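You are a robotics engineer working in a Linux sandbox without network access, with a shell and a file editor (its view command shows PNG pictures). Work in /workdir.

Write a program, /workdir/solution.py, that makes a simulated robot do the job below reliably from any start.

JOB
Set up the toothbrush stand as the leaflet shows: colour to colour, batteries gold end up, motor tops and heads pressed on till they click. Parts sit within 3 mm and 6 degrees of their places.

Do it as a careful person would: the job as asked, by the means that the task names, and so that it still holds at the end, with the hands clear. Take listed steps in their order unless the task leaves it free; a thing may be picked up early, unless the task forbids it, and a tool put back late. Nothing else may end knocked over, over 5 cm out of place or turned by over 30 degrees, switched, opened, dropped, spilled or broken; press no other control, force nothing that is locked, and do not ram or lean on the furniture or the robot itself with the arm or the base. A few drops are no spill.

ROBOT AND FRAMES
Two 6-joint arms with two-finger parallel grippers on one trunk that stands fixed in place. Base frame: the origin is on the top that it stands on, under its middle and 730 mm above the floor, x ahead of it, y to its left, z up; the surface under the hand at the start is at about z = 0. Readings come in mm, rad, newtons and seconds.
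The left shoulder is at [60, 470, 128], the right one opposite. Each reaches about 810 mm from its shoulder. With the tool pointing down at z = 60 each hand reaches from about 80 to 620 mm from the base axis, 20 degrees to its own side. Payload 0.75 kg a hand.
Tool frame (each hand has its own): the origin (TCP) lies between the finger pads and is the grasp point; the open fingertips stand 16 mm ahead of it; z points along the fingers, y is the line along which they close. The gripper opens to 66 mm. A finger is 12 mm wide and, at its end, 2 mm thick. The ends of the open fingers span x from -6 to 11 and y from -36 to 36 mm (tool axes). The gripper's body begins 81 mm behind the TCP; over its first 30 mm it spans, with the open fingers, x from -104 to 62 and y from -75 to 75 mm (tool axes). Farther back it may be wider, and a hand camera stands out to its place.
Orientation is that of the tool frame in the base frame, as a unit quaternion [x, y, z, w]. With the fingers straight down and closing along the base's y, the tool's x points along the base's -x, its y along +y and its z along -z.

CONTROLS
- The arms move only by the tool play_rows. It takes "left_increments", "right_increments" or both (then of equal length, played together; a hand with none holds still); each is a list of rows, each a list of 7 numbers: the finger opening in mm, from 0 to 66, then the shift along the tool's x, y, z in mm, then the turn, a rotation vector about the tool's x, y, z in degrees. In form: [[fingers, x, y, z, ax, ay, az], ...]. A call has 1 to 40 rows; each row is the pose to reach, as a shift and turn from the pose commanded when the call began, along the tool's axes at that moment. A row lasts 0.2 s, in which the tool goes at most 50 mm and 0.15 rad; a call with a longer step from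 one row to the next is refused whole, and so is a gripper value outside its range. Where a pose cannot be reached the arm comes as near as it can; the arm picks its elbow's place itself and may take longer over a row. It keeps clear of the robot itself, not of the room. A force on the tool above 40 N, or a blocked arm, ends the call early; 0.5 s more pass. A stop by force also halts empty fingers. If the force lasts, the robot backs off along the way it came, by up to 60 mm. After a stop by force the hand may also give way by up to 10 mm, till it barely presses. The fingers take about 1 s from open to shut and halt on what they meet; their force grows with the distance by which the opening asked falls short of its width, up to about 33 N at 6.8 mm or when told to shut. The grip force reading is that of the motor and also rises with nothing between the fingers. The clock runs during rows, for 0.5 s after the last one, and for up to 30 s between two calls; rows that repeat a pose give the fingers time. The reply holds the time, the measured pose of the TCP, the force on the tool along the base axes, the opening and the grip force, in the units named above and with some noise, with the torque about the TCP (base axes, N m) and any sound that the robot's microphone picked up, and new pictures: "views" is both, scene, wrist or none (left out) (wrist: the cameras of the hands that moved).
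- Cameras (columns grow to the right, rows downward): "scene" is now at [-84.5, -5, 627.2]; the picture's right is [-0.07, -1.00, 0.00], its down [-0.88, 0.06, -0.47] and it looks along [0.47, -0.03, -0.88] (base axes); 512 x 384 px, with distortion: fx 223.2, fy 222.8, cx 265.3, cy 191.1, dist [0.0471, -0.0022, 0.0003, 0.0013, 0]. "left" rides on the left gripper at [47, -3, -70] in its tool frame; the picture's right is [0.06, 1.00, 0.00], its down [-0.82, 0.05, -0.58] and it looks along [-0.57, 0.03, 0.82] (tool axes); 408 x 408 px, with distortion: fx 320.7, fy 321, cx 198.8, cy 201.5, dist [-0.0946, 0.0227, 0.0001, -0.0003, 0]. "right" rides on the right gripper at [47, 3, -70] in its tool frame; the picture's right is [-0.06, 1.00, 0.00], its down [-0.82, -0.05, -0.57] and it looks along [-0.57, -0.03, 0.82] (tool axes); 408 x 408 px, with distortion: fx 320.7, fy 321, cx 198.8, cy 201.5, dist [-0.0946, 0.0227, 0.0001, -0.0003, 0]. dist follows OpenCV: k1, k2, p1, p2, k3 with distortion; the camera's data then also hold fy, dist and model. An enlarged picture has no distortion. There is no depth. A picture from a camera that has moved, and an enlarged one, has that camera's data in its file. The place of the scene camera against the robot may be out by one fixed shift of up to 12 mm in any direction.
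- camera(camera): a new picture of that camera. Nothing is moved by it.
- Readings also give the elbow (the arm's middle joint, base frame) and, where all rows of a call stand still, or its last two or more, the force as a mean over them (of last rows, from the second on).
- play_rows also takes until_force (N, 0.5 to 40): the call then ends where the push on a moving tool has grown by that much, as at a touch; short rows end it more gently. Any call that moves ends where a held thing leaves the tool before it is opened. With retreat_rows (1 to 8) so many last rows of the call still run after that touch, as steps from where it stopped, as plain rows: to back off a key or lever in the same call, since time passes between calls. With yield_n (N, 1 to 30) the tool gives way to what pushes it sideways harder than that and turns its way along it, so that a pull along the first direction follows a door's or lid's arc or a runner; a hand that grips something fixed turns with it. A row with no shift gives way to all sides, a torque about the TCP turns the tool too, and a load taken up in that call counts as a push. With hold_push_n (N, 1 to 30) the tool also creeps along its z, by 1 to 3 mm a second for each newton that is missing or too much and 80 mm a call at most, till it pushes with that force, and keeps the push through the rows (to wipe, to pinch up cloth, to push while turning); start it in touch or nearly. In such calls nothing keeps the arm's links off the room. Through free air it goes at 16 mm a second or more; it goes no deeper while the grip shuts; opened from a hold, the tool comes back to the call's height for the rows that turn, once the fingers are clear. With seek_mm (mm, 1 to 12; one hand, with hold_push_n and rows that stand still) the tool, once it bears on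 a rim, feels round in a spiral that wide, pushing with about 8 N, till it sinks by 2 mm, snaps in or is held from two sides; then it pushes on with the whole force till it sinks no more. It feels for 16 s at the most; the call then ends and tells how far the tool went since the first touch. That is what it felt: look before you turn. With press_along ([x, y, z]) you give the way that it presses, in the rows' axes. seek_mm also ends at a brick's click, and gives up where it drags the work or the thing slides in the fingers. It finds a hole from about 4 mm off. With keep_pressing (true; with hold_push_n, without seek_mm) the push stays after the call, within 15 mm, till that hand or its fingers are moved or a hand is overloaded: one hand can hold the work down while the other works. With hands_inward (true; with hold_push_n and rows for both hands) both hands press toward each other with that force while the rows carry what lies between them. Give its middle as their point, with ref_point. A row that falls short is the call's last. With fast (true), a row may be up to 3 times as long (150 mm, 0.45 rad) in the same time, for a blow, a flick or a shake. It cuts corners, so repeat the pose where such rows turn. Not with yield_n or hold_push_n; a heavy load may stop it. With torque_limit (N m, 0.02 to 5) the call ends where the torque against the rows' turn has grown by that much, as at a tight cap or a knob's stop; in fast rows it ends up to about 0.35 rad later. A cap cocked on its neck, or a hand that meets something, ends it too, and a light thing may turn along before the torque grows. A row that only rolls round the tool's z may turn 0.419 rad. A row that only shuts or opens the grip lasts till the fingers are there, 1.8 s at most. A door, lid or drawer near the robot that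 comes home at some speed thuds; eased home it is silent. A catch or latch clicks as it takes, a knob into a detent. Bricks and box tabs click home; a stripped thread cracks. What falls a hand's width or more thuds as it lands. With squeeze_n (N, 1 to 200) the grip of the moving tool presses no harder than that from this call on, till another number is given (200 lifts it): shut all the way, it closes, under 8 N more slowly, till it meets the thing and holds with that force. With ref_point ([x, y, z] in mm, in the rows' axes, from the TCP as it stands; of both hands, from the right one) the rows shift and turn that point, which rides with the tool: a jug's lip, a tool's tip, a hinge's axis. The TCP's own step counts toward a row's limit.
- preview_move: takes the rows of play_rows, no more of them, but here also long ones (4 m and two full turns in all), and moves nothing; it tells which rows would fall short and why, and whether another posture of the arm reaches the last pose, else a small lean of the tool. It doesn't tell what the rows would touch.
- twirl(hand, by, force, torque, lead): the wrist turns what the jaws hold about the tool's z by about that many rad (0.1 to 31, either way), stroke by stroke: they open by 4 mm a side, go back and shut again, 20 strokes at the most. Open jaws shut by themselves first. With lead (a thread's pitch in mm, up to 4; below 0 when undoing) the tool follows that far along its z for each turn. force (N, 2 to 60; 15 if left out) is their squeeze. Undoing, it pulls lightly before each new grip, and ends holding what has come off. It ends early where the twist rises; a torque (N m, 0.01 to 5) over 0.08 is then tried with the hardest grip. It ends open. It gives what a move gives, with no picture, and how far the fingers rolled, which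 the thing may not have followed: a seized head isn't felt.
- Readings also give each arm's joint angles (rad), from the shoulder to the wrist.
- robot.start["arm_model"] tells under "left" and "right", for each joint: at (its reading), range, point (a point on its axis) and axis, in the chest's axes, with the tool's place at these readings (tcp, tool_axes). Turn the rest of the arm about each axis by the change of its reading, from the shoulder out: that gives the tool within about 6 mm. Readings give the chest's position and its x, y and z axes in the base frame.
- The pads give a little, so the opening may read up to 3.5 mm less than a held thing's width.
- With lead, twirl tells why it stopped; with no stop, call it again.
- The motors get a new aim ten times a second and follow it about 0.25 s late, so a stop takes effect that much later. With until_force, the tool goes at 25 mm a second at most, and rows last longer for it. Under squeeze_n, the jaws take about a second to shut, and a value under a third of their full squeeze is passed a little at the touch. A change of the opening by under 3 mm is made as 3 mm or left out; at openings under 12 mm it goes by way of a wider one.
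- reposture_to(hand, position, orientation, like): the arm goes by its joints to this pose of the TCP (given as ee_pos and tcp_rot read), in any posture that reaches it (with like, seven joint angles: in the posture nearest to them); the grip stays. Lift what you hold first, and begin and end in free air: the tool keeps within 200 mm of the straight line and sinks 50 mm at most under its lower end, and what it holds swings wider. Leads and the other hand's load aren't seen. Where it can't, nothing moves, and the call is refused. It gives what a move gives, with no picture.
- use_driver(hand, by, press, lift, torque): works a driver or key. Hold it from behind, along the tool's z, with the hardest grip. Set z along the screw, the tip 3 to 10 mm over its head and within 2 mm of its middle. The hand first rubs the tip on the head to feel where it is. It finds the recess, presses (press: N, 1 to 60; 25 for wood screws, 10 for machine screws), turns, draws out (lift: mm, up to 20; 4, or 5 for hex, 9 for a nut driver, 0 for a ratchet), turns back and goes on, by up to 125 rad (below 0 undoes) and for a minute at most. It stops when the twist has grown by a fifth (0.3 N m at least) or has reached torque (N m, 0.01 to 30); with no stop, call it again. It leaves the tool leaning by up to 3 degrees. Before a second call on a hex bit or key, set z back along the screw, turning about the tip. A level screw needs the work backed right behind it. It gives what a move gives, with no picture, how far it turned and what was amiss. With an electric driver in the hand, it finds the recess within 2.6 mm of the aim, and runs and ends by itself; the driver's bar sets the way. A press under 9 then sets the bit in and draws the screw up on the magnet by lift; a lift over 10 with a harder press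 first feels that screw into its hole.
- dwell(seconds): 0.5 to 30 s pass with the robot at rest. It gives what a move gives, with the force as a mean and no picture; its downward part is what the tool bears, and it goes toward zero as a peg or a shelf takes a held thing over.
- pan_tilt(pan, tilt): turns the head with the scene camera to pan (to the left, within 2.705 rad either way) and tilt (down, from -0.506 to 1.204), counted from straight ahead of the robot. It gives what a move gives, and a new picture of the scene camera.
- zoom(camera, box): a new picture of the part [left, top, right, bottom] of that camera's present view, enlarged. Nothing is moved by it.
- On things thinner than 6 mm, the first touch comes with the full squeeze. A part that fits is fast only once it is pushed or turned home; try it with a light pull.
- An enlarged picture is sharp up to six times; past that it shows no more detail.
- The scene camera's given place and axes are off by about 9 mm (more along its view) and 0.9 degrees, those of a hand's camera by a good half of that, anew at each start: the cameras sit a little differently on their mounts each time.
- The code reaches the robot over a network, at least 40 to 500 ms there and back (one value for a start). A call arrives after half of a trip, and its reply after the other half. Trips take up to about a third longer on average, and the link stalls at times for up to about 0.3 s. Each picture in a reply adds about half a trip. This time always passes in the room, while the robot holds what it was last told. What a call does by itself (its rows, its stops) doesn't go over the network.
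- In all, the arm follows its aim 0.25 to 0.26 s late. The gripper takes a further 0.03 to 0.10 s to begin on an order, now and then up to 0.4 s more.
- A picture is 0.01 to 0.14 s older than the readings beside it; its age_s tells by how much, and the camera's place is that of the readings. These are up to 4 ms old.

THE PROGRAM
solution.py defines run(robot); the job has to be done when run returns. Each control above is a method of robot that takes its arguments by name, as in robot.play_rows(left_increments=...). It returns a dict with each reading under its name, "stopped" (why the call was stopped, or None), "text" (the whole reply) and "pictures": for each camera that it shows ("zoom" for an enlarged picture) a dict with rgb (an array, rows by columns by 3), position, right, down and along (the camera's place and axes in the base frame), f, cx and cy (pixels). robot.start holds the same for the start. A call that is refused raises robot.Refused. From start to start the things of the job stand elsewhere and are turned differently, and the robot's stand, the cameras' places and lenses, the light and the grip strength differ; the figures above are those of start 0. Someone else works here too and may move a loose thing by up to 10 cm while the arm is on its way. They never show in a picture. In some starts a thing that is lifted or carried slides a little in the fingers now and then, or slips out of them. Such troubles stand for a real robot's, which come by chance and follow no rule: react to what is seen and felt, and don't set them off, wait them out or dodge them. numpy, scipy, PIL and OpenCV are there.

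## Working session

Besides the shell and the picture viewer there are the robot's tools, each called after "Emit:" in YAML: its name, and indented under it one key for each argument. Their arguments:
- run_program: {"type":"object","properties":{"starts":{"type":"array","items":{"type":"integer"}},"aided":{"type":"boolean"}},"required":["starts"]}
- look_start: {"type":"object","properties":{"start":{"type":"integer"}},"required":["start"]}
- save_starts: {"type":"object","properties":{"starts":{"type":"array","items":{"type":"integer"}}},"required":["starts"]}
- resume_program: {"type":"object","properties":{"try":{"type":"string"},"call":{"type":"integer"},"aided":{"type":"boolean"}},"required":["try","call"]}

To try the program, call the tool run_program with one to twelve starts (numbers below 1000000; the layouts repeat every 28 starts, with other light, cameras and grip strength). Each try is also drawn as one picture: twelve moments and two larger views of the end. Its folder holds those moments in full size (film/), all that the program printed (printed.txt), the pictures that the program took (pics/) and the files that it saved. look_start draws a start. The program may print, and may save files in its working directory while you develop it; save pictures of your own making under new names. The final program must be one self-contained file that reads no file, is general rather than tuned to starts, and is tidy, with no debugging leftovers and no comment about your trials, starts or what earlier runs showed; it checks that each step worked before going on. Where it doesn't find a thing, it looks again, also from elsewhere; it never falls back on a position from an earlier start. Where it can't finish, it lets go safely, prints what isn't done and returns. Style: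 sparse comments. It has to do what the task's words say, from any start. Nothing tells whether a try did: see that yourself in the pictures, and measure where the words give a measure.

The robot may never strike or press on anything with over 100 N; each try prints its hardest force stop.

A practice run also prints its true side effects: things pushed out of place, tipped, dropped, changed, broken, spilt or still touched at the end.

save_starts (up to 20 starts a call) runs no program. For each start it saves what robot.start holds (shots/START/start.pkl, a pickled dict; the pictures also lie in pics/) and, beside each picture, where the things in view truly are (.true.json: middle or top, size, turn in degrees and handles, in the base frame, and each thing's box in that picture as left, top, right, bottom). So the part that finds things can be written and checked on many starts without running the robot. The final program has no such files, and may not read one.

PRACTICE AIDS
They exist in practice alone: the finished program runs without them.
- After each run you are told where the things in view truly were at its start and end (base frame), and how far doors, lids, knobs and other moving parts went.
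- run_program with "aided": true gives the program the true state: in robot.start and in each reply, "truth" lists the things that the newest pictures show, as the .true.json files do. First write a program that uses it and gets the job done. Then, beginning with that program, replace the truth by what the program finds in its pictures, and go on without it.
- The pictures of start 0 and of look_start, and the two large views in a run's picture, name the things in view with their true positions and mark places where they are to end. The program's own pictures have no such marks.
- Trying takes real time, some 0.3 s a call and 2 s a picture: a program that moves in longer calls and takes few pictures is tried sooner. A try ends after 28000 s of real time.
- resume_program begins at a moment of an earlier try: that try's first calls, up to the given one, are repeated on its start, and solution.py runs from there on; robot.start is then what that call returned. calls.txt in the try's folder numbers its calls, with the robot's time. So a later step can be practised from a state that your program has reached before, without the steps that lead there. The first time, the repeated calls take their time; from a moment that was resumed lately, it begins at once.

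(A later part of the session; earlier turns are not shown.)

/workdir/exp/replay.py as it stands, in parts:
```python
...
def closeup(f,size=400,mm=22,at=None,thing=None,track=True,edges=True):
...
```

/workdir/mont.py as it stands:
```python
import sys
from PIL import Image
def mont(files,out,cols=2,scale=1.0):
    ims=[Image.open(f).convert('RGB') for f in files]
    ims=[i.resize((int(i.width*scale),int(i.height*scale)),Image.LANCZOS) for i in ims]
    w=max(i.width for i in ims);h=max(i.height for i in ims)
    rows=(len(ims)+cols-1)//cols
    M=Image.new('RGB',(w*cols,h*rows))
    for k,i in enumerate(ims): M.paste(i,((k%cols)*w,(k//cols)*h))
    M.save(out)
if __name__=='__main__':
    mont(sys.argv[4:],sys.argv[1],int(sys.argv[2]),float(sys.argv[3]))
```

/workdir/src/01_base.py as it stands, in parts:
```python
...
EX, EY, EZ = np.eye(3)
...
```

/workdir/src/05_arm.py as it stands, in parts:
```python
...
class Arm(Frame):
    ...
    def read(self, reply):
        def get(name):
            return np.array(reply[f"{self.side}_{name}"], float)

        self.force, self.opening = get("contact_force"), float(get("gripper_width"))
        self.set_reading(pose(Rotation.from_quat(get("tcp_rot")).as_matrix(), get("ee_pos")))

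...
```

```bash
cd /workdir && cat exp/debug.py exp/e8.py exp/e9.py exp/replay.py exp/lib.py r.sh v.py; cat /tmp/t3.py; ls runs; cat runs/018_start0/dbg.txt | cut -c1-200 | tail -80
```

```text
import pickle, time, traceback, os, sys, io
DEBUG=0
np.set_printoptions(precision=1,suppress=True,linewidth=250)
_N=[0]; _CALLS=[0]; _T0=time.time()
def note(*a):
    with open('dbg.txt','a') as f: print('%d'%_CALLS[0],*a,file=f)
def canvas(view,k=1):
    im=np.clip(view.rgb**2-8+.5,0,255).astype(np.uint8)
    return cv2.resize(im,None,fx=k,fy=k,interpolation=cv2.INTER_CUBIC) if k!=1 else im
def snap(scene,view,tag='',res={}):
    im=canvas(view)
    for th in scene.known():
        T=inverse(view.camera.pose())@th.pose()
        if not view.shows(view.project(apply(T,th.shape.skin[0][::10]))).any(): continue
        pts=model_edges(view,th.shape,T,scene.solids(view,th))[0]
        u=(view.project(apply(T,pts))+.5).astype(int); im[u[:,1],u[:,0]]={True:(255,0,255),False:(255,0,0),None:(0,255,255)}[res.get(th)]
    _N[0]+=1; cv2.putText(im,'%d %s'%(_N[0],tag),(3,14),0,.5,(255,255,0)); cv2.imwrite('v%03d.jpg'%_N[0],im[...,::-1],[1,92]); return _N[0]
def dump_look(scene,view,hand,thing):
    C=inverse(view.camera.pose()); things=scene.fixtures+scene.parts
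    d=dict(rgb=cv2.imencode('.png',canvas(view))[1],f=view.f,centre=view.centre,target=things.index(thing),camera=view.camera.pose(),
      things=[(t.state,t.faced,C@t.pose(),scene.belief.doubt(view.camera,t)) for t in things],fingers=[(a.opening,C@a.pose()) for a in scene.arms if view.camera in(a.camera,scene.head)])
    pickle.dump(d,open('l%03d.pkl'%(_N[0]+1),'wb'))
    return view.camera.pose(),C@thing.pose()
def report_look(scene,view,hand,thing,seen,before):
    d=difference(before[1],inverse(view.camera.pose())@thing.pose()); d[:3]+=np.cross(d[3:],thing.shape.middle)
    gone=[k.name for k,r in seen.items() if r is False]
    note('  v%d'%snap(scene,view,thing.name,seen),seen.get(thing),'d',d/spread(1,1),'cam %.1f'%np.linalg.norm(difference(before[0],view.camera.pose())[:3]),'n%d'%sum(r is True for r in seen.values()),*(['GONE']+gone if gone else []))
class Recorder:
    """Logs every call (without pictures)."""
    def __init__(s,robot): s._r=robot; s.start=robot.start; s.Refused=robot.Refused; s._f=open('log.pkl','wb')
    def __getattr__(s,name):
        def call(**k):
            _CALLS[0]+=1
            try: r=getattr(s._r,name)(**k)
            except s.Refused as e:
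                note('REFUSED',name,e); raise
            pickle.dump((name,k,{a:b for a,b in r.items() if a!='pictures'}),s._f); s._f.flush()
            if r.get('stopped'): note('STOPPED',r['stopped'])
            for key in r:
                if 'sound' in key or 'heard' in key: note('SOUND',key,r[key])
            return r
        return call
class _P(pickle.Pickler):
    def persistent_id(s,o):
        if isinstance(o,Recorder): return 'robot'
        if isinstance(o,type) and globals().get(o.__name__) is o and o.__module__==Job.__module__: return 'class '+o.__name__
def checkpoint(job,part,name=None):
    note('=====',part.name,'%.0fs'%(time.time()-_T0))
    with open(name or 'state%d.pkl'%_CALLS[0],'wb') as f: _P(f).dump((job,job.hands[0].robot.start,_N[0]))
def restore(robot,path,calls):
    robot=Recorder(robot)
    class U(pickle.Unpickler):
        def persistent_load(s,k): return robot if k=='robot' else globals()[k[6:]]
    job,robot.start,_N[0]=U(open(path,'rb')).load(); _CALLS[0]=calls
    return job
def summary(job):
    S=job.scene.stand.pose()
    for t in job.scene.known(): note('end',t.name,t.state,point(t.pose(),t.shape.middle),'tilt %.1f yaw %.1f'%(tilt_of(t.pose())/DEG,yaw_of(t.pose())/DEG-90))
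def guarded(f):
    try: f()
    except Exception: note(' | '.join(l.strip() for l in traceback.format_exc().split('\n')[-14:] if '^^' not in l)); print('EXC')
    note('time %.0f'%(time.time()-_T0))
def run(robot):
    def f():
        job=Job(Recorder(robot)); job.prepare(); job.work(); job.park(); checkpoint(job,job.scene.stand); summary(job)
    guarded(f)
def run(robot):
    def f():
        job=restore(robot,'/workdir/runs/016_start0/state514.pkl',514)
        for p in job.scene.parts:
            if p.kind=='head': p.shape=head_shape(p.key)
            if p.state=='set': job.settle_in(p)
        job.work(); job.park(); checkpoint(job,job.scene.stand); summary(job)
    guarded(f)
exec(open('/workdir/exp/lib.py').read())
from PIL import Image
DEBUG=0
def picture(f):
    p=json.load(open(f[:-4]+'.json')); p['rgb']=np.array(Image.open(f).convert('RGB')); return p
START=pickle.load(open('/workdir/shots/0/start.pkl','rb'))
def new_scene(camera):
    B=Belief(); return Scene(B,Frame(B,None,camera,spread(8,.8)),[])
def survey_of(run):
    fs=sorted(glob.glob(run+'/pics/*.png')); k=[i for i,f in enumerate(fs) if f.endswith('scene.png')][1]
    wide=picture(fs[k]); zs=[]
    for f in fs[k+1:]:
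        if 'zoom' not in f: break
        p=picture(f)
        if np.abs(np.subtract(p['position'],wide['position'])).max()>1 or len(zs)==12: break
        zs.append(p)
    M=np.zeros((1080,1952,3),np.float32); c=np.array([976,540.])
    for p in zs:
        s=1100/p['f']
        L=cv2.warpAffine(np.float32(p['rgb'])+1,np.array([[s,0,c[0]-s*p['cx']],[0,s,c[1]-s*p['cy']]]),(1952,1080),flags=cv2.INTER_LINEAR,borderValue=(np.nan,)*3)
        new=~np.isnan(L[...,0]); sh=new&(M[...,0]>0); M[new]=L[new]*(M[sh].mean(0)/L[sh].mean(0) if sh.sum()>200 else 1)
    sc=new_scene(seen_from(wide)); return sc,View(sc.head,np.uint8(M.clip(0,255)),1100,c)
def look_of(f):
    d=pickle.load(open(f,'rb')); sc=new_scene(d['camera']); sc.head.put(None,d['camera']); sc.top=np.array([[0,0,-1.]])
    for t,(state,faced,T,P) in zip(sc.fixtures+sc.parts,d['things']):
        t.state=state; t.put(None,d['camera']@T); A=adjoint(t.local); sc.belief.P[t.slot,t.slot]=A@P@A.T
        if t.kind=='handle' and faced: t.shape=handle_shape(t.key,True)
    old=sc.solids; sc.solids=lambda v,but: old(v,but)+[(fingers_shape(round(o,1)),T) for o,T in d['fingers']]
    return sc,View(sc.head,cv2.imdecode(d['rgb'],1),d['f'],d['centre']),(sc.fixtures+sc.parts)[d['target']]
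def overlay(sc,v,k=1,only=None):
    im=canvas(v,k)
    for th in only or sc.known(): draw(im,v,th.shape,inverse(v.camera.pose())@th.pose(),sc.solids(v,th),k=k)
    return im
def closeup(f,size=400,mm=22,at=None,thing=None,track=True,edges=True):
    sc,v,t=look_of(f); t=t if thing is None else [x for x in sc.known() if x.name==thing][0]
    r=sc.track(v,t) if track else None
    T=inverse(v.camera.pose())@t.pose(); p=point(T,t.shape.middle if at is None else at); u=v.project(p); k=size/2/(mm*v.f/p[2])
    M=np.array([[k,0,size/2-k*u[0]],[0,k,size/2-k*u[1]]]); im=cv2.warpAffine(canvas(v),M,(size,size),flags=cv2.INTER_CUBIC)
    if edges:
        for q in v.project(apply(T,model_edges(v,t.shape,T,sc.solids(v,t))[0]))*k+M[:,2]: cv2.circle(im,tuple(int(a+.5) for a in q),1,(255,0,255),-1)
    cv2.putText(im,'%s %s'%(f[-7:-4],r),(3,14),0,.5,(255,255,0)); return im
import glob,time,pickle,json,sys
for _f in sorted(glob.glob('/workdir/src/[0-9]*.py')): exec(compile(open(_f).read(),_f,'exec'))
exec(open('/workdir/exp/plot.py').read())
exec(open('/workdir/exp/draw.py').read())
np.set_printoptions(precision=2,suppress=True,linewidth=170)
#!/bin/bash
# brief of a run's dbg.txt: r.sh RUN[:start] [from-regex]
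d=$(ls -d runs/$(printf %03d $((10#${1%%:*})))_start$([[ $1 == *:* ]] && echo ${1##*:} || echo '*') | head -1)
grep -v ' v[0-9]* True' $d/dbg.txt | awk -v p="${2:-ZZZ}" '$0~p{f=1} f||/SET|TROUB|False|None|File|LOST|STOP|^[0-9]* time/' | sed 's/File "solution.py", //g; s/  */ /g' | cut -c1-${3:-260}
import sys,glob
from mont import mont
d=glob.glob('runs/%03d_*'%int(sys.argv[1].split(':')[0])+(sys.argv[1].split(':')[1] if ':' in sys.argv[1] else ''))[0]
fs=['%s/v%03d.jpg'%(d,int(a)) for a in sys.argv[2:]]
mont(fs,'/tmp/a.png',min(len(fs),4 if len(fs)!=6 else 3),1)
exec(open('/workdir/exp/replay.py').read())
import io,contextlib
DEBUG=1; rows={}
for f in sorted(glob.glob('runs/016_start0/l*.pkl'))[14:176]+sorted(glob.glob('runs/018_start0/l*.pkl')):
    sc,v,t=look_of(f)
    for th in sc.known():
        if th.state=='set' and th.kind in('handle','tube'):
            th.parent=Frame(sc.belief); th.parent.state='loose'
            before=yaw_of(th.pose())/DEG-90; b=io.StringIO()
            with contextlib.redirect_stdout(b): r=sc.track(v,th)
            o=b.getvalue().split()
            far=np.linalg.norm(point(inverse(v.camera.pose())@th.pose(),th.shape.middle)); after=yaw_of(th.pose())/DEG-90
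            if o: rows.setdefault(th.name,[]).append('%s:%s(%.0f s%s sc%s o%s)'%(f[7]+'/'+f[-7:-4],o[4],before,o[6],o[8],o[10]))
            elif th.kind=='tube' and r and abs(after-before)>.25: rows.setdefault(th.name,[]).append('%s:%.1f>%.1f'%(f[7]+'/'+f[-7:-4],before,after))
for k,r in rows.items(): print(k,' '.join(r))
002_start1
003_start0
005_start0
006_start0
007_start0
008_start0
009_start0
009_start1
009_start2
009_start3
009_start4
009_start5
009_start6
009_start7
009_start8
009_start9
010_start0
011_start0
012_start0
013_start0
014_start0
015_start0
016_start0
017_start0
018_start0
610 SET green head [ 0.  -0.2  0.1 -0.6] True
610 ===== yellow head 529s
610 plan yellow head cost 1.9 right tilt 0 at 10 room 7.2
613   v208 True d [ 2.5  1.3  3.7  0.  -0.4  0.2] cam 3.7 n3
613 plan yellow head cost 1.9 right tilt -15 at 11 room 6.5
615   v209 True d [ 1.6  0.8 -0.  -0.2  0.1  0.2] cam 1.4 n5
615 plan yellow head cost 1.9 right tilt -15 at 11 room 6.2
617   v210 True d [-0.2 -0.1  0.2 -0.2 -0.1  1.1] cam 0.3 n1
619   v211 True d [ 0.2  0.4  0.3 -0.1 -0.   0.2] cam 0.5 n2
623 at grasp [ 0.7 -0.2  1.1 -0.1  0.4 -0.2]
624 closed 11.9 want 11.8 33.1
626   v212 True d [-0.1  0.9  0.6 -1.4 -0.1 -0.3] cam 1.2 n2
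626 goes to 0 [244.9   7.4 138.2] left 0.4
628   v213 True d [-0.  -0.1 -0.1 -0.3  0.   0. ] cam 2.7 n6
630   v214 True d [-0.   0.1 -0.1 -0.2 -0.  -0.1] cam 1.6 n3 GONE beaker
630  hover [ 0.7 -0.1 17.6 -0.1 -0.1  0.1]
631  entered [-0.3  2.   8.6  0.4 -0.   0.1] [2.4 6.7 6. ]
632  down [ 0.7  3.3  4.4  1.2 -0.3 -0. ] [0.3 3.8 8.2]
633  press 6 [ 0.1  2.6  4.5  1.2 -0.1 -0.1] [0.5 0.9 9.6] dq [-0.  -0.1  0.1  0.1  0.1  0. ]
634  press 10 [ 0.5  1.8  3.5  0.9 -0.3  0.1] [ 0.2 -0.2 11.8] dq [ 0.  -0.   0.2 -0.1  0.2 -0. ]
635 SOUND heard snap
635  press 14 [-0.3  0.5 -1.1  0.3  0.1  0.1] [ 0.3  1.  15.1] dq [-0.   0.3  0.4  0.   0.3 -0.1]
638   v215 True d [ 1.2  1.4 -0.2 -0.1  0.1  0.5] cam 1.2 n5
638 SET yellow head [ 0.1 -0.1  0.2  0.7] True
638 ===== red head 567s
638 plan red head cost 2.7 right tilt -15 at 11 room 6.8
641   v216 True d [ 4.1  1.1  2.7 -0.2 -0.5  0.1] cam 4.4 n4
641 plan red head cost 2.7 right tilt -15 at 11 room 6.3
643   v217 True d [ 0.3  0.1  0.3 -0.3  0.  -0.2] cam 0.5 n1
645   v218 True d [ 0.   0.2  0.3 -0.2  0.   0.1] cam 0.4 n2
645 at grasp [ 0.8 -0.2  0.8 -0.1 -0.5  0.1]
646 closed 11.9 want 11.8 33.4
648   v219 True d [ 0.1  1.1  0.7 -2.1  0.3 -0.7] cam 0.4 n3
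648 goes to 0 [244.9  60.9 138.9] left 0.5
650   v220 True d [-0.  -0.1 -0.   0.  -0.1 -0.1] cam 2.6 n2
652   v221 True d [-0.   0.1 -0.  -0.2 -0.  -0.4] cam 0.4 n3
652  hover [ 1.4 -0.9 18.5 -0.3 -0.1 -0.4]
654   v222 True d [-0.   0.1 -0.  -0.1 -0.  -0.4] cam 0.2 n2
654  hover [ 1.3  0.3 21.3  0.2 -0.3 -0.8]
656   v223 True d [-0.   0.1 -0.  -0.1 -0.  -0.6] cam 0.6 n4
656  hover [ 1.2 -1.  18.6 -0.2 -0.1 -0.6]
658   v224 True d [-0.   0.1 -0.  -0.  -0.  -0.5] cam 0.4 n3
658  hover [ 0.1 -1.1 18.6 -0.3 -0.1 -0.3]
660   v225 True d [-0.   0.1 -0.  -0.  -0.  -0.3] cam 0.1 n4
660  hover [ 1.1 -1.4 19.3 -0.2 -0.1 -0.2]
662   v226 True d [-0.   0.  -0.  -0.  -0.  -0.2] cam 0.1 n2
662  hover [ 1.5  0.1 19.6  0.2 -0.3 -0.4]
663  entered [-1.2  1.6  8.2  0.6  0.1 -0.1] [1.4 3.3 5.1]
664  down [-0.   2.5  5.   1.1 -0.1 -0. ] [ 3.2 10.3  9.9]
665  press 6 [-0.1  2.   4.7  1.1 -0.1 -0. ] [1.6 2.9 8.6] dq [-0.  -0.1  0.3  0.  -0.1 -0. ]
666  press 10 [-0.6  1.2  3.5  1.1  0.  -0.2] [ 2.6  7.9 13.4] dq [-0.  -0.3  0.7  0.  -0.3  0.1]
667  press 14 [-1.3  0.   3.   0.7  0.1  0.3] [-0.4 -0.6 13.3] dq [-0.  -0.2  0.7  0.1  0.1 -0.3]
668 SOUND heard snap
668  press 18 [-0.6 -1.4 -1.   0.1  0.1  0.2] [-2.2 -4.  12.8] dq [-0.   0.1  0.8 -0.2  0.2 -0.2]
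671   v227 True d [ 0.9  1.7  0.3 -0.5 -0.   2.7] cam 1.0 n5
671 SET red head [0.2 0.2 0.5 3. ] True
672 ===== stand 620s
672 end stand loose [279.  -19.2  22.8] tilt 0.1 yaw -90.3
672 end leaflet loose [556.7 -20.4 135.2] tilt 0.2 yaw -88.3
672 end board loose [289.7 240.4   9.9] tilt 0.0 yaw -90.3
672 end board loose [ 276.5 -287.3   11.1] tilt 0.1 yaw -93.2
672 end beaker set [307.   34.5  53.7] tilt 0.3 yaw 89.6
672 end tube set [307.5 -72.2  69.7] tilt 1.3 yaw -86.9
672 end red handle set [244.5  61.6  55.6] tilt 0.4 yaw -91.8
672 end yellow handle set [244.6   7.9  54.9] tilt 0.4 yaw -90.6
672 end green handle set [244.2 -46.1  55.3] tilt 0.2 yaw -90.3
672 end blue handle set [ 244.1 -100.8   55.3] tilt 0.1 yaw -87.2
672 end red top set [245.   61.1 123.7] tilt 0.5 yaw -151.5
672 end yellow top set [244.9   8.  122.7] tilt 0.3 yaw -135.4
672 end green top set [244.6 -46.1 122.8] tilt 0.3 yaw -134.8
672 end blue top set [ 244.6 -100.6  123.2] tilt 0.1 yaw 47.4
672 end red head set [243.2  60.9 172.7] tilt 0.1 yaw -87.2
672 end yellow head set [242.9   7.9 171.2] tilt 0.5 yaw -90.9
672 end green head set [242.6 -46.2 171.3] tilt 0.5 yaw -91.5
672 end blue head set [ 242.6 -100.6  171.9] tilt 0.3 yaw -91.6
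672 end battery set [ 244.4 -101.    83.2] tilt 0.6 yaw -268.0
672 end battery set [245.5   7.8  82.5] tilt 0.3 yaw -120.3
672 end battery set [244.9  61.6  83.4] tilt 0.4 yaw 73.2
672 end battery set [244.8 -46.4  82.9] tilt 0.0 yaw -97.6
672 time 620
```

```bash
cd /workdir && sed -i "s#/l\*.pkl#/l[0-9]*.pkl#g" /tmp/t3.py && time python3 /tmp/t3.py; head -c 1500 runs/016_start0/printed.txt; ls runs/016_start0 | grep -v '^[lv][0-9]' | head -40; grep -n 'SET\|TWIST\|twisted\|TROUB' runs/016_start0/dbg.txt runs/018_start0/dbg.txt | cut -d: -f3-
```

```text
tube 6/021:-90.1>-95.4 6/022:-95.3>-95.6 6/026:-89.3>-89.8 6/047:-96.7>-101.1 6/049:-98.9>-90.8 6/051:-90.5>-90.0 6/055:-89.8>-91.1 6/060:-91.3>-91.7 6/062:-91.4>-91.6 6/081:-91.5>-91.1 6/101:-91.5>-96.8 6/145:-91.4>-91.8 6/147:-86.3>-89.5 6/181:-90.6>-91.3 8/188:-89.7>-89.4 8/192:-89.5>-88.9 8/200:-89.3>-88.2 8/205:-88.6>-87.0 8/206:-87.8>-87.3 8/207:-87.4>-86.5
red handle 6/034:-90.5(-90 s2.1 sc0.83 o-2) 6/039:-90.7(-90 s3.4 sc0.68 o-52) 6/040:-90.8(-90 s2.9 sc0.69 o-52) 6/041:-91.0(-90 s3.4 sc0.66 o-53) 6/092:-89.5(-91 s1.9 sc0.90 o42) 6/153:-91.7(-90 s3.4 sc0.73 o-49) 6/154:-91.1(-90 s2.8 sc0.75 o-51) 6/155:-91.5(-90 s3.6 sc0.70 o-52)
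yellow handle 6/041:-90.1(-90 s2.4 sc0.73 o-4) 6/075:-89.5(-90 s4.3 sc0.54 o45) 6/076:-88.9(-90 s5.7 sc0.47 o45) 6/100:-91.4(-90 s2.6 sc0.81 o-46) 6/101:-90.7(-90 s3.7 sc0.65 o-55) 6/102:-89.6(-90 s4.6 sc0.42 o-52) 6/106:-90.8(-90 s3.1 sc0.73 o-51) 6/119:-91.1(-90 s6.5 sc0.42 o-64) 6/120:-90.0(-90 s5.3 sc0.45 o-63) 6/121:-90.7(-90 s6.8 sc0.42 o-64) 6/154:-89.9(-90 s1.9 sc0.88 o-3) 8/184:-91.3(-91 s5.1 sc0.33 o43)
blue handle 6/062:-91.3(-91 s3.9 sc0.57 o57) 6/100:-91.0(-91 s1.6 sc0.97 o-2) 6/101:-90.1(-90 s2.4 sc0.90 o44) 6/102:-90.5(-90 s3.2 sc0.55 o44) 6/106:-90.4(-90 s2.7 sc0.81 o48) 6/119:-90.8(-90 s3.1 sc0.81 o37) 6/120:-89.2(-90 s2.1 sc0.94 o36) 6/153:-92.0(-88 s6.5 sc0.41 o63) 6/155:-91.0(-88 s5.3 sc0.51 o64) 6/177:-85.0(-88 s6.4 sc0.39 o-67) 8/198:-88.5(-87 s3.7 sc0.67 o-42) 8/199:-88.1(-87 s4.2 sc0.61 o-43) 8/201:-85.2(-87 s5.2 sc0.48 o-67)
green handle 6/100:-80.7(-89 s1.9 sc0.84 o-17) 6/101:-81.4(-84 s2.2 sc0.84 o-1) 6/102:-81.7(-84 s1.4 sc0.88 o-1) 6/103:-81.4(-83 s1.3 sc0.85 o0) 6/106:-90.9(-91 s2.2 sc0.83 o-2) 6/120:-92.9(-91 s2.1 sc0.92 o-33) 6/153:-89.2(-91 s3.2 sc0.78 o48) 6/154:-90.3(-91 s2.4 sc0.84 o46) 6/155:-88.8(-91 s3.0 sc0.83 o46) 8/189:-98.9(-98 s2.1 sc0.85 o41) 8/190:-99.3(-99 s1.9 sc0.84 o42)
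EXC
calls.txt
dbg.txt
film
film.png
log.pkl
pics
printed.txt
solution.py
state108.pkl
state128.pkl
state149.pkl
state166.pkl
state187.pkl
state208.pkl
state228.pkl
state249.pkl
state271.pkl
state297.pkl
state30.pkl
state311.pkl
state332.pkl
state355.pkl
state378.pkl
state405.pkl
state441.pkl
state465.pkl
state485.pkl
state514.pkl
state52.pkl
state73.pkl
state85.pkl
52 SET beaker [ 0.2 -3.   1.   0. ] False
73 SET tube [ 2.  -0.4  0.2 -5.2] False
82  twisted 0.7068254320800551
85 TWISTED tube -1.1395636833667222
108 SET red handle [ 0.3 -0.1  0.1 -0.1] False
128 SET yellow handle [ 0.6 -0.1  0.3  0.1] False
149 SET green handle [ 1.  -0.3  1.8  0.2] False
161  twisted 1.2413768432654828
163  twisted 0.23604917604324202
166 TWISTED tube -1.0153724827013424
187 SET blue handle [ 0.3 -1.1  0.3 -0.1] False
208 SET battery [ 0.6 -0.3  0.6  0. ] False
228 SET battery [ 0.4 -0.1  1.1  0. ] False
249 SET battery [0.2 0.1 1.2 0. ] False
297 SET battery [1.5 0.8 0.9 0. ] False
306  twisted 1.9119060417030136
308  twisted -0.44143982704346424
311 TWISTED green handle -0.5815456652349363
355 SET green top [ 0.3 -0.6  0.2  0. ] True
405 SET blue top [0.2 0.3 0.4 0. ] True
418 TROUBLE no free way for the right hand
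465 SET yellow top [ 0.7 -0.6  0.1  0. ] True
514 SET red top [0.8 0.5 2.1 0. ] True
552 TROUBLE no free way for the right hand
554 TROUBLE no free way for the right hand
556 TROUBLE no free way for the right hand
558 TROUBLE no free way for the right hand
560 TROUBLE no free way for the right hand
562 TROUBLE no free way for the right hand
564 TROUBLE no free way for the right hand
566 TROUBLE no free way for the right hand
568 TROUBLE no free way for the right hand
570 TROUBLE no free way for the right hand
572 TROUBLE no free way for the right hand
574 TROUBLE no free way for the right hand
576 TROUBLE no free way for the right hand
578 TROUBLE no free way for the right hand
580 TROUBLE no free way for the right hand
582 TROUBLE no free way for the right hand
584 TROUBLE no free way for the right hand
586 TROUBLE no free way for the right hand
588 TROUBLE no free way for the right hand
590 TROUBLE no free way for the right hand
592 TROUBLE no free way for the right hand
594 TROUBLE no free way for the right hand
596 TROUBLE no free way for the right hand
598 TROUBLE no free way for the right hand
600 TROUBLE no free way for the right hand
602 TROUBLE no free way for the right hand
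604 TROUBLE no free way for the right hand
606 TROUBLE no free way for the right hand
608 TROUBLE no free way for the right hand
610 TROUBLE no free way for the right hand
612 TROUBLE no free way for the right hand
614 TROUBLE no free way for the right hand
616 TROUBLE no free way for the right hand
618 TROUBLE no free way for the right hand
620 TROUBLE no free way for the right hand
622 TROUBLE no free way for the right hand
624 TROUBLE no free way for the right hand
626 TROUBLE no free way for the right hand
628 TROUBLE no free way for the right hand
521 TROUBLE the red handle cannot be made out
544  twisted -3.7954860030869253
546  twisted -2.5858116227216077
548  twisted -2.181730778579596
551 SET red handle [ 0.2 -2.   0.  -2.1] False
551 TWISTED red handle -2.0735697241806874
561  twisted -0.06350747825908719
564 SET green handle [ 0.3 -0.1  0.3 -0.1] False
564 TWISTED green handle -0.05624148349608373
588 SET blue head [ 0.1 -0.2  0.2 -1.4] True
610 SET green head [ 0.  -0.2  0.1 -0.6] True
638 SET yellow head [ 0.1 -0.1  0.2  0.7] True
671 SET red head [0.2 0.2 0.5 3. ] True
real	0m27.838s
user	0m27.830s
sys	0m0.256s
```

```bash
cd /workdir && head -50 runs/018_start0/dbg.txt | cut -c1-200; sed -n '/^465 SET/,/^520/p' runs/016_start0/dbg.txt | cut -c1-200
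```

```text
514 ===== red handle 395s
514 plan red handle cost 1.0 left tilt 0 at 65 room 6.7
517   v177 True d [-0.1 -0.4 -0.2 -0.5 -0.4  1.2] cam 1.0 n4
517 plan red handle cost 0.9 left tilt 15 at 65 room 6.9
519   v178 None d [-0.   0.3  0.1  0.1 -0.1 -0. ] cam 0.3 n3
519 plan red handle cost 0.9 left tilt 15 at 65 room 6.9
521   v179 None d [-0.1  0.6  0.5 -0.   0.  -0. ] cam 0.9 n2
521 TROUBLE the red handle cannot be made out
535 LOST yellow head
535 survey 180 missing []
535 ===== red handle 418s
535 plan red handle cost 1.0 left tilt 0 at 65 room 6.7
537   v181 True d [-1.1  0.1  0.3 -0.1  0.1  0.6] cam 0.5 n4
537 plan red handle cost 1.0 left tilt 0 at 65 room 6.7
539   v182 None d [ 0.4  0.3 -0.3  0.1 -0.1  0. ] cam 0.4 n1 GONE beaker
541   v183 None d [-0.2  0.2 -0.3  0.1 -0.  -0. ] cam 0.4 n1
541 at grasp [-0.2 -0.   0.1  0.   0.  -0. ]
542 closed 24.2 want 26.0 33.1
544   v184 True d [ 1.7  0.1 -0.4 -0.5 -2.7 -4. ] cam 1.0 n4
544  twisted -3.7954860030869253
546   v185 True d [ 0.   0.  -0.   0.   0.  -2.5] cam 0.3 n4
546  twisted -2.5858116227216077
548   v186 True d [ 0.   0.1  0.   0.1 -0.  -2.2] cam 0.4 n4
548  twisted -2.181730778579596
551   v187 True d [-0.7 -0.4 -0.1  0.2 -0.6  0.1] cam 0.3 n6
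551 SET red handle [ 0.2 -2.   0.  -2.1] False
551 TWISTED red handle -2.0735697241806874
551 ===== green handle 443s
551 plan green handle cost 1.3 right tilt 0 at 65 room 6.4
554   v188 True d [ 0.1  0.1 -0.5 -0.2  0.2 -0.1] cam 1.3 n6
554 plan green handle cost 1.2 right tilt 0 at 65 room 6.5
556   v189 True d [-0.1 -0.2  0.3 -0.1 -0.2 -0.2] cam 0.5 n4
558   v190 True d [-0.  -0.1 -0.1 -0.   0.1 -0.1] cam 0.2 n3
558 at grasp [-0.1  1.2 -0.3 -0.1 -0.   0. ]
559 closed 24.6 want 26.0 33.1
561   v191 True d [-0.2 -0.4  0.3 -0.6  0.8  0.3] cam 0.8 n4
561  twisted -0.06350747825908719
564   v192 True d [-0.2 -0.4  0.2  0.6 -0.8 -0. ] cam 0.6 n5
564 SET green handle [ 0.3 -0.1  0.3 -0.1] False
564 TWISTED green handle -0.05624148349608373
564 ===== blue head 463s
564 plan blue head cost 0.9 right tilt 0 at 10 room 8.3
567   v193 True d [ 1.5  0.4  0.1  0.2 -0.2 -0.4] cam 0.6 n5
567 plan blue head cost 0.8 right tilt 0 at 10 room 8.1
569   v194 True d [ 0.3  0.3 -0.5 -0.1  0.2  0.2] cam 0.5 n3
571   v195 True d [ 0.4  0.5 -0.2 -0.2  0.2  0.3] cam 0.6 n2
571 at grasp [ 1.1  0.1  0.5 -0.2 -0.2  0.6]
572 closed 11.9 want 11.8 33.3
574   v196 True d [ 0.2  0.4  0.  -1.8  1.3  6.3] cam 0.0 n1
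574 goes to 0 [ 244.  -101.3  138.7] left 0.0
465 SET yellow top [ 0.7 -0.6  0.1  0. ] True
465 ===== red top 624s
467   v156 True d [-0.5 -0.4  1.6  0.3 -0.   0.1] cam 1.0 n1
467 plan red top cost 15.2 right tilt -75 at 21 room 9.2
470   v157 True d [ 0.8  2.3 -1.6 -0.2  0.1 -0.2] cam 2.3 n1
470 plan red top cost 15.2 right tilt -75 at 21 room 9.2
472   v158 True d [-0.4 -0.7  0.5  0.5 -0.   0. ] cam 0.7 n1
474   v159 True d [-0.3 -0.5 -0.1  0.3 -0.1 -0. ] cam 0.7 n1
474 at grasp [ 0.2  0.1  1.3  0.1  0.5 -0. ]
475 closed 24.2 want 26.0 33.0
477   v160 True d [-0.2  0.1 -0.2  0.2 -0.   0. ] cam 0.0 n1
477 goes to 14 [ 334.2 -269.2   21. ] left 12.3
479   v161 True d [ 0.  -0.1 -0.   0.3  0.  -0. ] cam 0.0 n1
481   v162 True d [-0.1 -0.2 -0.   0.1 -0.1  0. ] cam 0.0 n1
481  hover [-0.9 -0.5  5.9  0.4  0.2 -0. ]
482  entered [-0.6 -0.2 -1.7  0.3  0.1 -0.1] [ 8.   2.1 -2.2]
485   v163 True d [ 0.3  0.7 -0.8  1.3  0.9 -0.1] cam 0.9 n1
485 ===== red top 651s
487   v164 True d [-0.   1.5  0.7  0.1  0.4 -0.1] cam 1.1 n1
487 plan red top cost 6.1 right tilt 29 at 17 room 6.1
490   v165 None d [-4.1  1.2 -1.7 -0.5 -0.2  1.2] cam 9.3 n6
490   searched False 166
490 plan red top cost 5.8 right tilt 29 at 17 room 7.5
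492   v167 None d [ 1.  -0.8  1.5 -0.   0.1 -0.4] cam 3.1 n4
492   searched False 168
494   v169 None d [ 0.2  0.1  0.3 -0.  -0.   0. ] cam 0.4 n4
494   searched False 170
494 at grasp [ 0.7 -0.4 -0.4  0.   0.1  0.1]
495 closed 24.9 want 26.0 32.5
497   v171 None d [-0. -0. -0.  0. -0. -0.] cam 5.5 n5
497 goes to 0 [244.4  61.   93.4] left 4.1
499   v172 True d [-0.2 -0.6 -2.4 -3.2  0.8  0. ] cam 6.2 n3
501   v173 True d [ 0.  -0.  -0.9  0.2  0.1  0. ] cam 0.8 n3
501  hover [ 2.   1.5 15.1 -0.2 -0.3  0.1]
503   v174 True d [ 0.   0.  -0.4  0.2 -0.1 -0. ] cam 0.3 n3
503  hover [ 1.9  1.8 18.6  0.1 -0.3 -0.3]
505   v175 True d [ 0.   0.  -0.2  0.1  0.2  0. ] cam 0.2 n3
505  hover [ 0.2  0.4 20.2 -0.3  0.1  0.3]
506  entered [-0.7 -0.6  8.8  0.2  0.2  0.3] [-0.2  2.1  3.5]
507  down [-0.1  0.4  1.9  0.3  0.4  0.4] [0.1 3.1 5.4]
508  press 6 [ -1.5   1.2   0.8   0.5   0.5 -59.4] [ 0.9  7.6 10.1] dq [ 0.1 -0.   0.1  0.2 -0.3  0. ]
509  press 10 [ -2.4   0.5   0.4   0.3   0.6 -59.5] [ 0.5  4.6 12.4] dq [ 0.1 -0.   0.2  0.4 -0.2  0. ]
510  press 14 [ -2.8   0.4   0.2   0.3   0.7 -59.4] [ 0.2  6.8 16.4] dq [ 0.1 -0.2  0.4  0.5 -0.3  0. ]
511 SOUND heard snap
511  press 18 [ -3.3  -0.7  -0.7  -0.    0.8 -59.5] [-1.4 -2.9 17.5] dq [ 0.1 -0.1  0.5  0.7 -0.2 -0.1]
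514   v176 True d [ 13.5  15.5   5.2 -15.6  13.    0.1] cam 0.7 n5
514 SET red top [0.8 0.5 2.1 0. ] True
514 ===== green head 695s
514 plan green head cost 1.3 right tilt 0 at 10 room 8.0
517   v177 True d [2.8 3.2 0.3 0.4 0.4 2.2] cam 3.2 n6
517 plan green head cost 1.1 right tilt 0 at 10 room 8.1
519   v178 True d [ 0.2  0.5  0.2 -0.2  0.4  1.4] cam 0.7 n2
521   v179 True d [ 0.   0.3  0.3 -0.3  0.3 -0.1] cam 0.7 n2
522 at grasp [-0.1  0.9  0.1 -0.1  0.  -0.3]
523 closed 11.2 want 11.8 33.1
525   v180 True d [ 0.1  1.7  0.2 -1.7 -0.5  1.2] cam 0.3 n2
525 goes to 0 [249.2 -50.4 137.4] left 0.0
527   v181 True d [-0.   0.1 -0.4 -0.  -0.   0.3] cam 1.6 n6
529   v182 True d [-0.   0.1 -0.2  0.1 -0.   0.3] cam 1.2 n5
529  hover [ 2.7 -0.5 21.  -1.1  0.5  0.4]
531   v183 True d [ 0.   0.  -0.1  0.  -0.   0.2] cam 0.8 n4
531  hover [ 1.3 -0.1 18.2 -0.2  0.3  0.1]
533   v184 True d [ 0.   0.  -0.1  0.   0.   0.1] cam 0.1 n5
533  hover [-13.  -51.9  19.6  27.4  -7.8   2.8]
534 DESYNC [ -0.9  -9.   11.7   0.9 -13.5  -1.3]
535   v185 True d [ 0.  0. -0.  0. -0.  0.] cam 1.4 n4
535  hover [ -5.  -24.2  16.   11.9  -4.1   1. ]
537 DESYNC [ -0.6  -8.8  14.2   0.3 -12.7  -1.2]
538   v186 True d [ 0.  -0.   0.   0.  -0.   0.1] cam 1.0 n6
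538  hover [ -6.7 -27.2   3.4   8.3  -3.3   0.8]
540 DESYNC [ -0.4  -9.7  15.4  -0.2 -12.3  -1.2]
540  entered [ -6.9 -25.1  -0.4   7.6  -3.1   0.8] [1.3 2.1 0.8]
542 DESYNC [ -0.4 -10.3  15.9  -0.3 -11.7  -1.2]
542  down [ -6.9 -25.9  -2.4   7.   -2.9   0.8] [ -7.2 -15.5  -4.2]
544  press 6 [ -6.9 -24.2  -4.3   7.1  -2.9   0.9] [0.4 2.5 3.3] dq [ 0.  -0.2  0.9  0.1 -0.7 -0.1]
545  press 10 [ -5.9 -20.9  -8.6   6.5  -2.7   0.9] [ -6.6 -14.4  -0.8] dq [ 0.   0.7  0.3  0.  -0.5 -0.1]
546  press 14 [ -5.5 -19.4 -10.5   6.5  -2.7   0.9] [2.2 3.5 6.1] dq [ 0.1  0.6  1.   0.1 -1.1 -0.1]
547  press 18 [ -5.2 -18.4 -11.8   6.5  -2.6   1. ] [0.  0.  6.8] dq [-0.   0.7  1.3  0.2 -1.3 -0. ]
548  press 23 [ -5.2 -17.2 -12.7   6.5  -2.6   1. ] [ 3.2  9.7 14.4] dq [ 0.   0.8  1.2  0.2 -1.5 -0. ]
549  press 29 [ -5.7 -16.5 -13.7   6.7  -2.5   1.2] [ -4.  -10.4  14.1] dq [ 0.   0.4  2.3  0.4 -2.2 -0.1]
550 SOUND heard thud
551 DESYNC [  0.2  -2.5  17.    0.4 -11.6   0.6]
552   v187 None d [ 0.   0.  -0.1 -0.   0.  -0. ] cam 0.8 n6
552 TROUBLE no free way for the right hand
554 DESYNC [  0.4  -1.7  17.2   0.8 -12.1   1.3]
554 TROUBLE no free way for the right hand
556 DESYNC [  0.1  -1.9  16.9   0.4 -11.9   1. ]
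556 TROUBLE no free way for the right hand
558 DESYNC [  0.1  -1.9  17.5   0.7 -12.7   1.1]
558 TROUBLE no free way for the right hand
560 DESYNC [  0.4  -2.   18.    0.6 -12.9   1. ]
560 TROUBLE no free way for the right hand
562 DESYNC [  0.4  -2.5  18.5   0.5 -13.3   1. ]
562 TROUBLE no free way for the right hand
564 DESYNC [  0.2  -2.7  18.9   0.7 -13.4   1.2]
564 TROUBLE no free way for the right hand
566 DESYNC [  0.2  -2.8  19.3   0.8 -13.4   1.1]
566 TROUBLE no free way for the right hand
568 DESYNC [  0.4  -2.9  19.3   0.7 -13.4   1.2]
568 TROUBLE no free way for the right hand
570 DESYNC [  0.5  -3.2  19.6   0.8 -13.5   1.3]
570 TROUBLE no free way for the right hand
572 DESYNC [  0.3  -2.9  19.6   0.7 -13.8   1. ]
572 TROUBLE no free way for the right hand
574 DESYNC [ -0.   -3.2  19.9   0.8 -14.    1.2]
574 TROUBLE no free way for the right hand
576 DESYNC [  0.3  -3.3  20.    0.8 -13.9   1.3]
576 TROUBLE no free way for the right hand
578 DESYNC [  0.3  -3.5  20.2   0.8 -13.9   1. ]
578 TROUBLE no free way for the right hand
580 DESYNC [  0.1  -3.5  20.5   0.8 -14.2   1.2]
580 TROUBLE no free way for the right hand
582 DESYNC [  0.3  -3.6  20.6   0.8 -14.3   1.3]
582 TROUBLE no free way for the right hand
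584 DESYNC [  0.2  -3.8  21.    0.8 -14.6   1.2]
584 TROUBLE no free way for the right hand
586 DESYNC [  0.4  -3.5  20.4   0.8 -13.9   1.4]
586 TROUBLE no free way for the right hand
588 DESYNC [  0.2  -3.4  20.2   0.9 -14.1   1.3]
588 TROUBLE no free way for the right hand
590 DESYNC [  0.3  -3.6  20.5   0.8 -14.4   1.3]
590 TROUBLE no free way for the right hand
592 DESYNC [  0.3  -3.6  20.6   0.7 -14.2   1.3]
592 TROUBLE no free way for the right hand
594 DESYNC [  0.3  -3.6  20.3   0.7 -13.9   1.2]
594 TROUBLE no free way for the right hand
596 DESYNC [  0.2  -3.5  20.3   0.7 -14.1   1.2]
596 TROUBLE no free way for the right hand
598 DESYNC [  0.2  -3.5  20.3   0.7 -14.1   1.2]
598 TROUBLE no free way for the right hand
600 DESYNC [  0.3  -3.5  20.3   0.7 -14.1   1.2]
600 TROUBLE no free way for the right hand
602 DESYNC [  0.1  -3.4  20.2   0.7 -14.    1.2]
602 TROUBLE no free way for the right hand
604 DESYNC [  0.2  -3.4  20.2   0.7 -14.    1.2]
604 TROUBLE no free way for the right hand
606 DESYNC [  0.4  -3.6  20.8   0.7 -14.3   1.1]
606 TROUBLE no free way for the right hand
608 DESYNC [  0.2  -3.7  20.9   0.7 -14.6   1.2]
608 TROUBLE no free way for the right hand
610 DESYNC [  0.2  -3.8  20.9   0.7 -14.4   1.2]
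610 TROUBLE no free way for the right hand
612 DESYNC [  0.3  -3.9  21.1   0.8 -14.5   1.3]
612 TROUBLE no free way for the right hand
614 DESYNC [  0.3  -3.9  21.1   0.8 -14.5   1.3]
614 TROUBLE no free way for the right hand
616 DESYNC [  0.4  -3.8  21.    0.7 -14.5   1.2]
616 TROUBLE no free way for the right hand
618 DESYNC [  0.3  -3.9  21.2   0.6 -14.5   1.2]
618 TROUBLE no free way for the right hand
620 DESYNC [  0.1  -4.   21.3   0.8 -14.6   1.2]
620 TROUBLE no free way for the right hand
622 DESYNC [  0.3  -3.9  21.2   0.7 -14.5   1.3]
622 TROUBLE no free way for the right hand
624 DESYNC [  0.3  -4.1  21.7   0.9 -14.9   1.6]
624 TROUBLE no free way for the right hand
626 DESYNC [  0.3  -4.1  21.7   0.9 -14.9   1.6]
626 TROUBLE no free way for the right hand
628 DESYNC [  0.3  -4.3  21.6   0.9 -14.6   1.5]
628 TROUBLE no free way for the right hand
628 try: f() | File "solution.py", line 2260, in f | job=Job(Recorder(robot)); job.prepare(); job.work(); job.park(); checkpoint(job,job.scene.stand); summary(job) | File "solution.py", line 1889, in 
628 time 834
```

```bash
cd /workdir && python3 v.py 18 182 183 184 185 186 187 188 189
```

```text
(no output)
```

View /tmp/a.png

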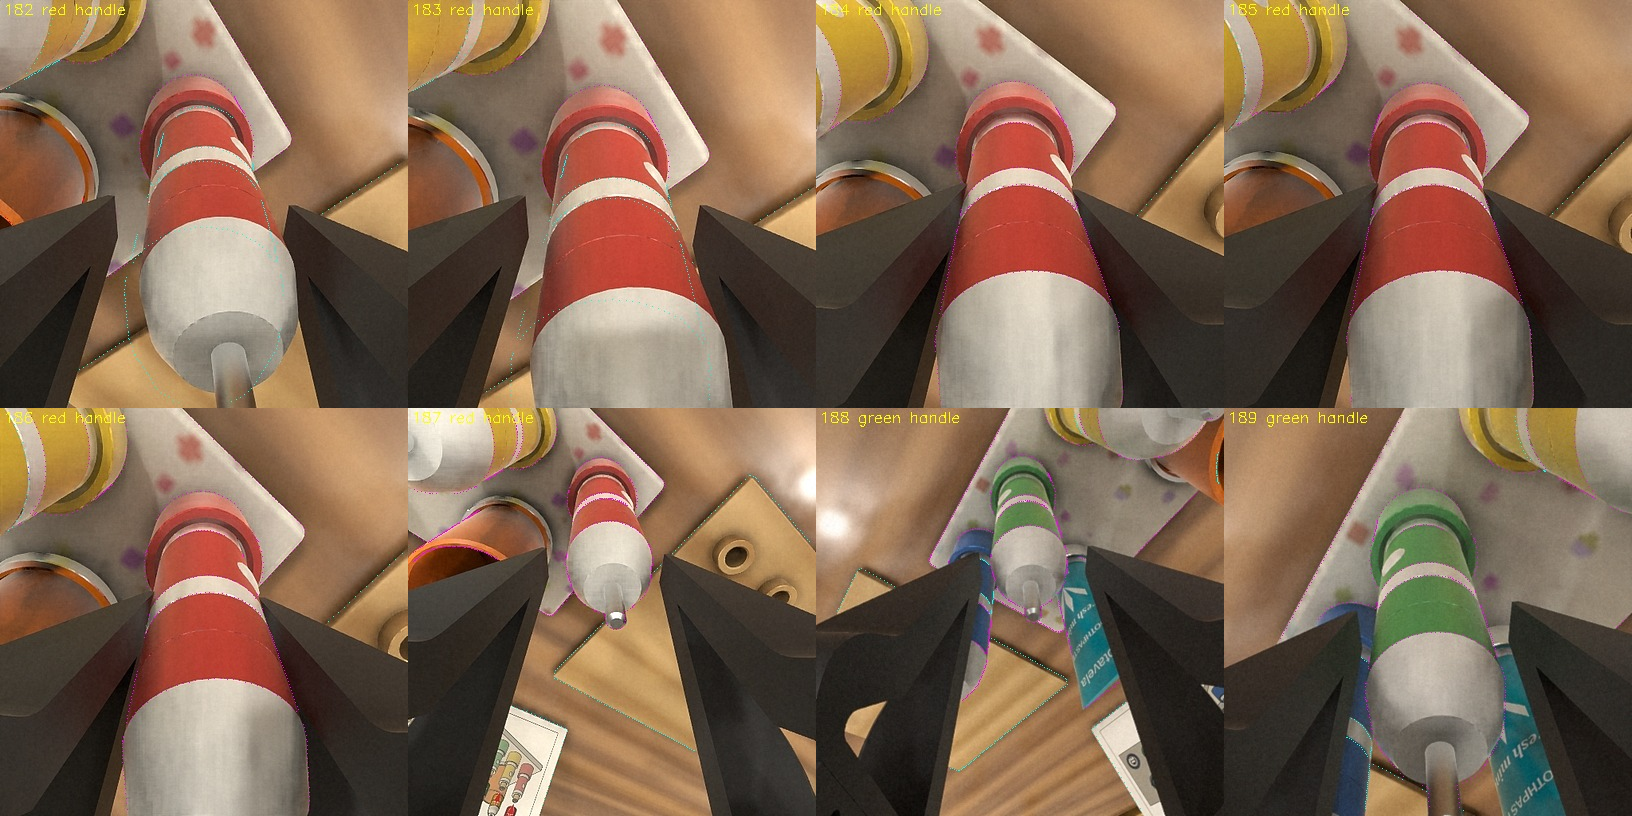

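```bash
cd /workdir && python3 - <<'E'
from mont import mont
fs=['runs/016_start0/v%03d.jpg'%i for i in (153,155,172,175,176)]+['runs/018_start0/v%03d.jpg'%i for i in (177,181,178)]
mont(fs,'/tmp/a.png',4,1)
E
ls runs/018_start0/ | grep -v '^[lv][0-9]'; tail -5 runs/018_start0/calls.txt
```

```text
calls.txt
dbg.txt
film
film.png
log.pkl
pics
printed.txt
solution.py
state514.pkl
state535.pkl
state551.pkl
state564.pkl
state588.pkl
state610.pkl
state638.pkl
state672.pkl
668 1281.2 s play_rows
669 1283.3 s play_rows
670 1285.5 s play_rows
671 1285.8 s zoom
672 1291.5 s play_rows
```

View /tmp/a.png

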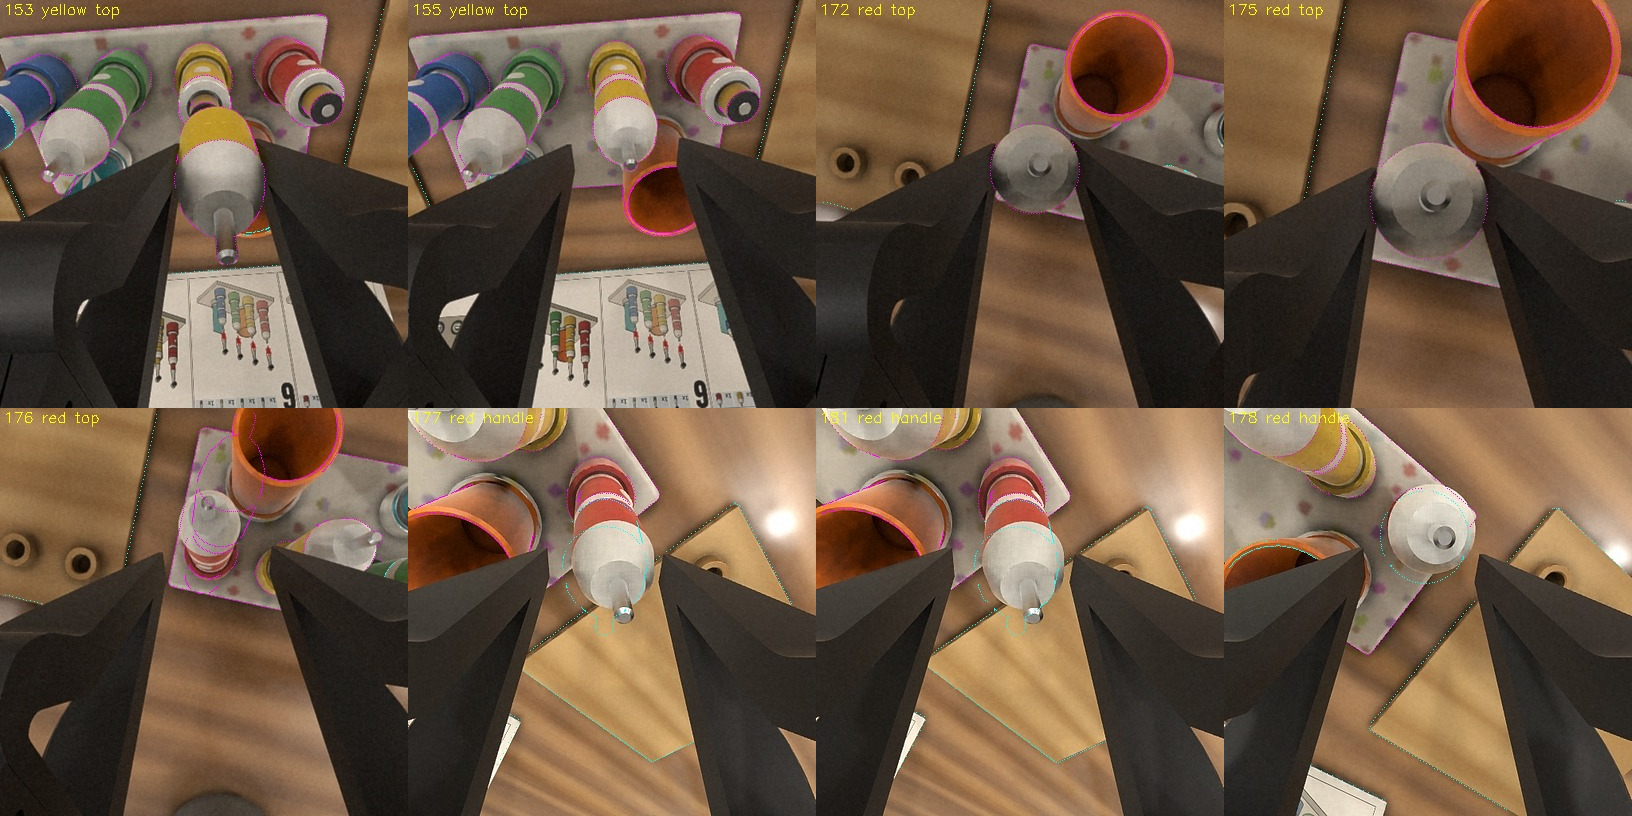

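```bash
cd /workdir && cat > /tmp/t4.py <<'E'
exec(open('/workdir/exp/replay.py').read())
fs=['runs/016_start0/l%03d.pkl'%i for i in (21,26,47,51,101,147)]+['runs/018_start0/l%03d.pkl'%i for i in (188,200,205,207)]
ims=[closeup(f,400,45,at=EZ*85,thing='tube') for f in fs]
cv2.imwrite('/tmp/a.png',np.vstack([np.hstack(ims[:5]),np.hstack(ims[5:])])[...,::-1])
E
python3 /tmp/t4.py
```

```text
Traceback (most recent call last):
  File "/tmp/t4.py", line 3, in <module>
    ims=[closeup(f,400,45,at=EZ*85,thing='tube') for f in fs]
         ~~~~~~~^^^^^^^^^^^^^^^^^^^^^^^^^^^^^^^^
  File "<string>", line 36, in closeup
  File "/workdir/src/06_scene.py", line 182, in track
    slip, about = thing.slip()
                  ~~~~~~~~~~^^
  File "/workdir/src/06_scene.py", line 50, in slip
    play = 0.3 if self.parent.state == "set" else 1.5
                  ^^^^^^^^^^^^^^^^^
AttributeError: 'NoneType' object has no attribute 'state'
```

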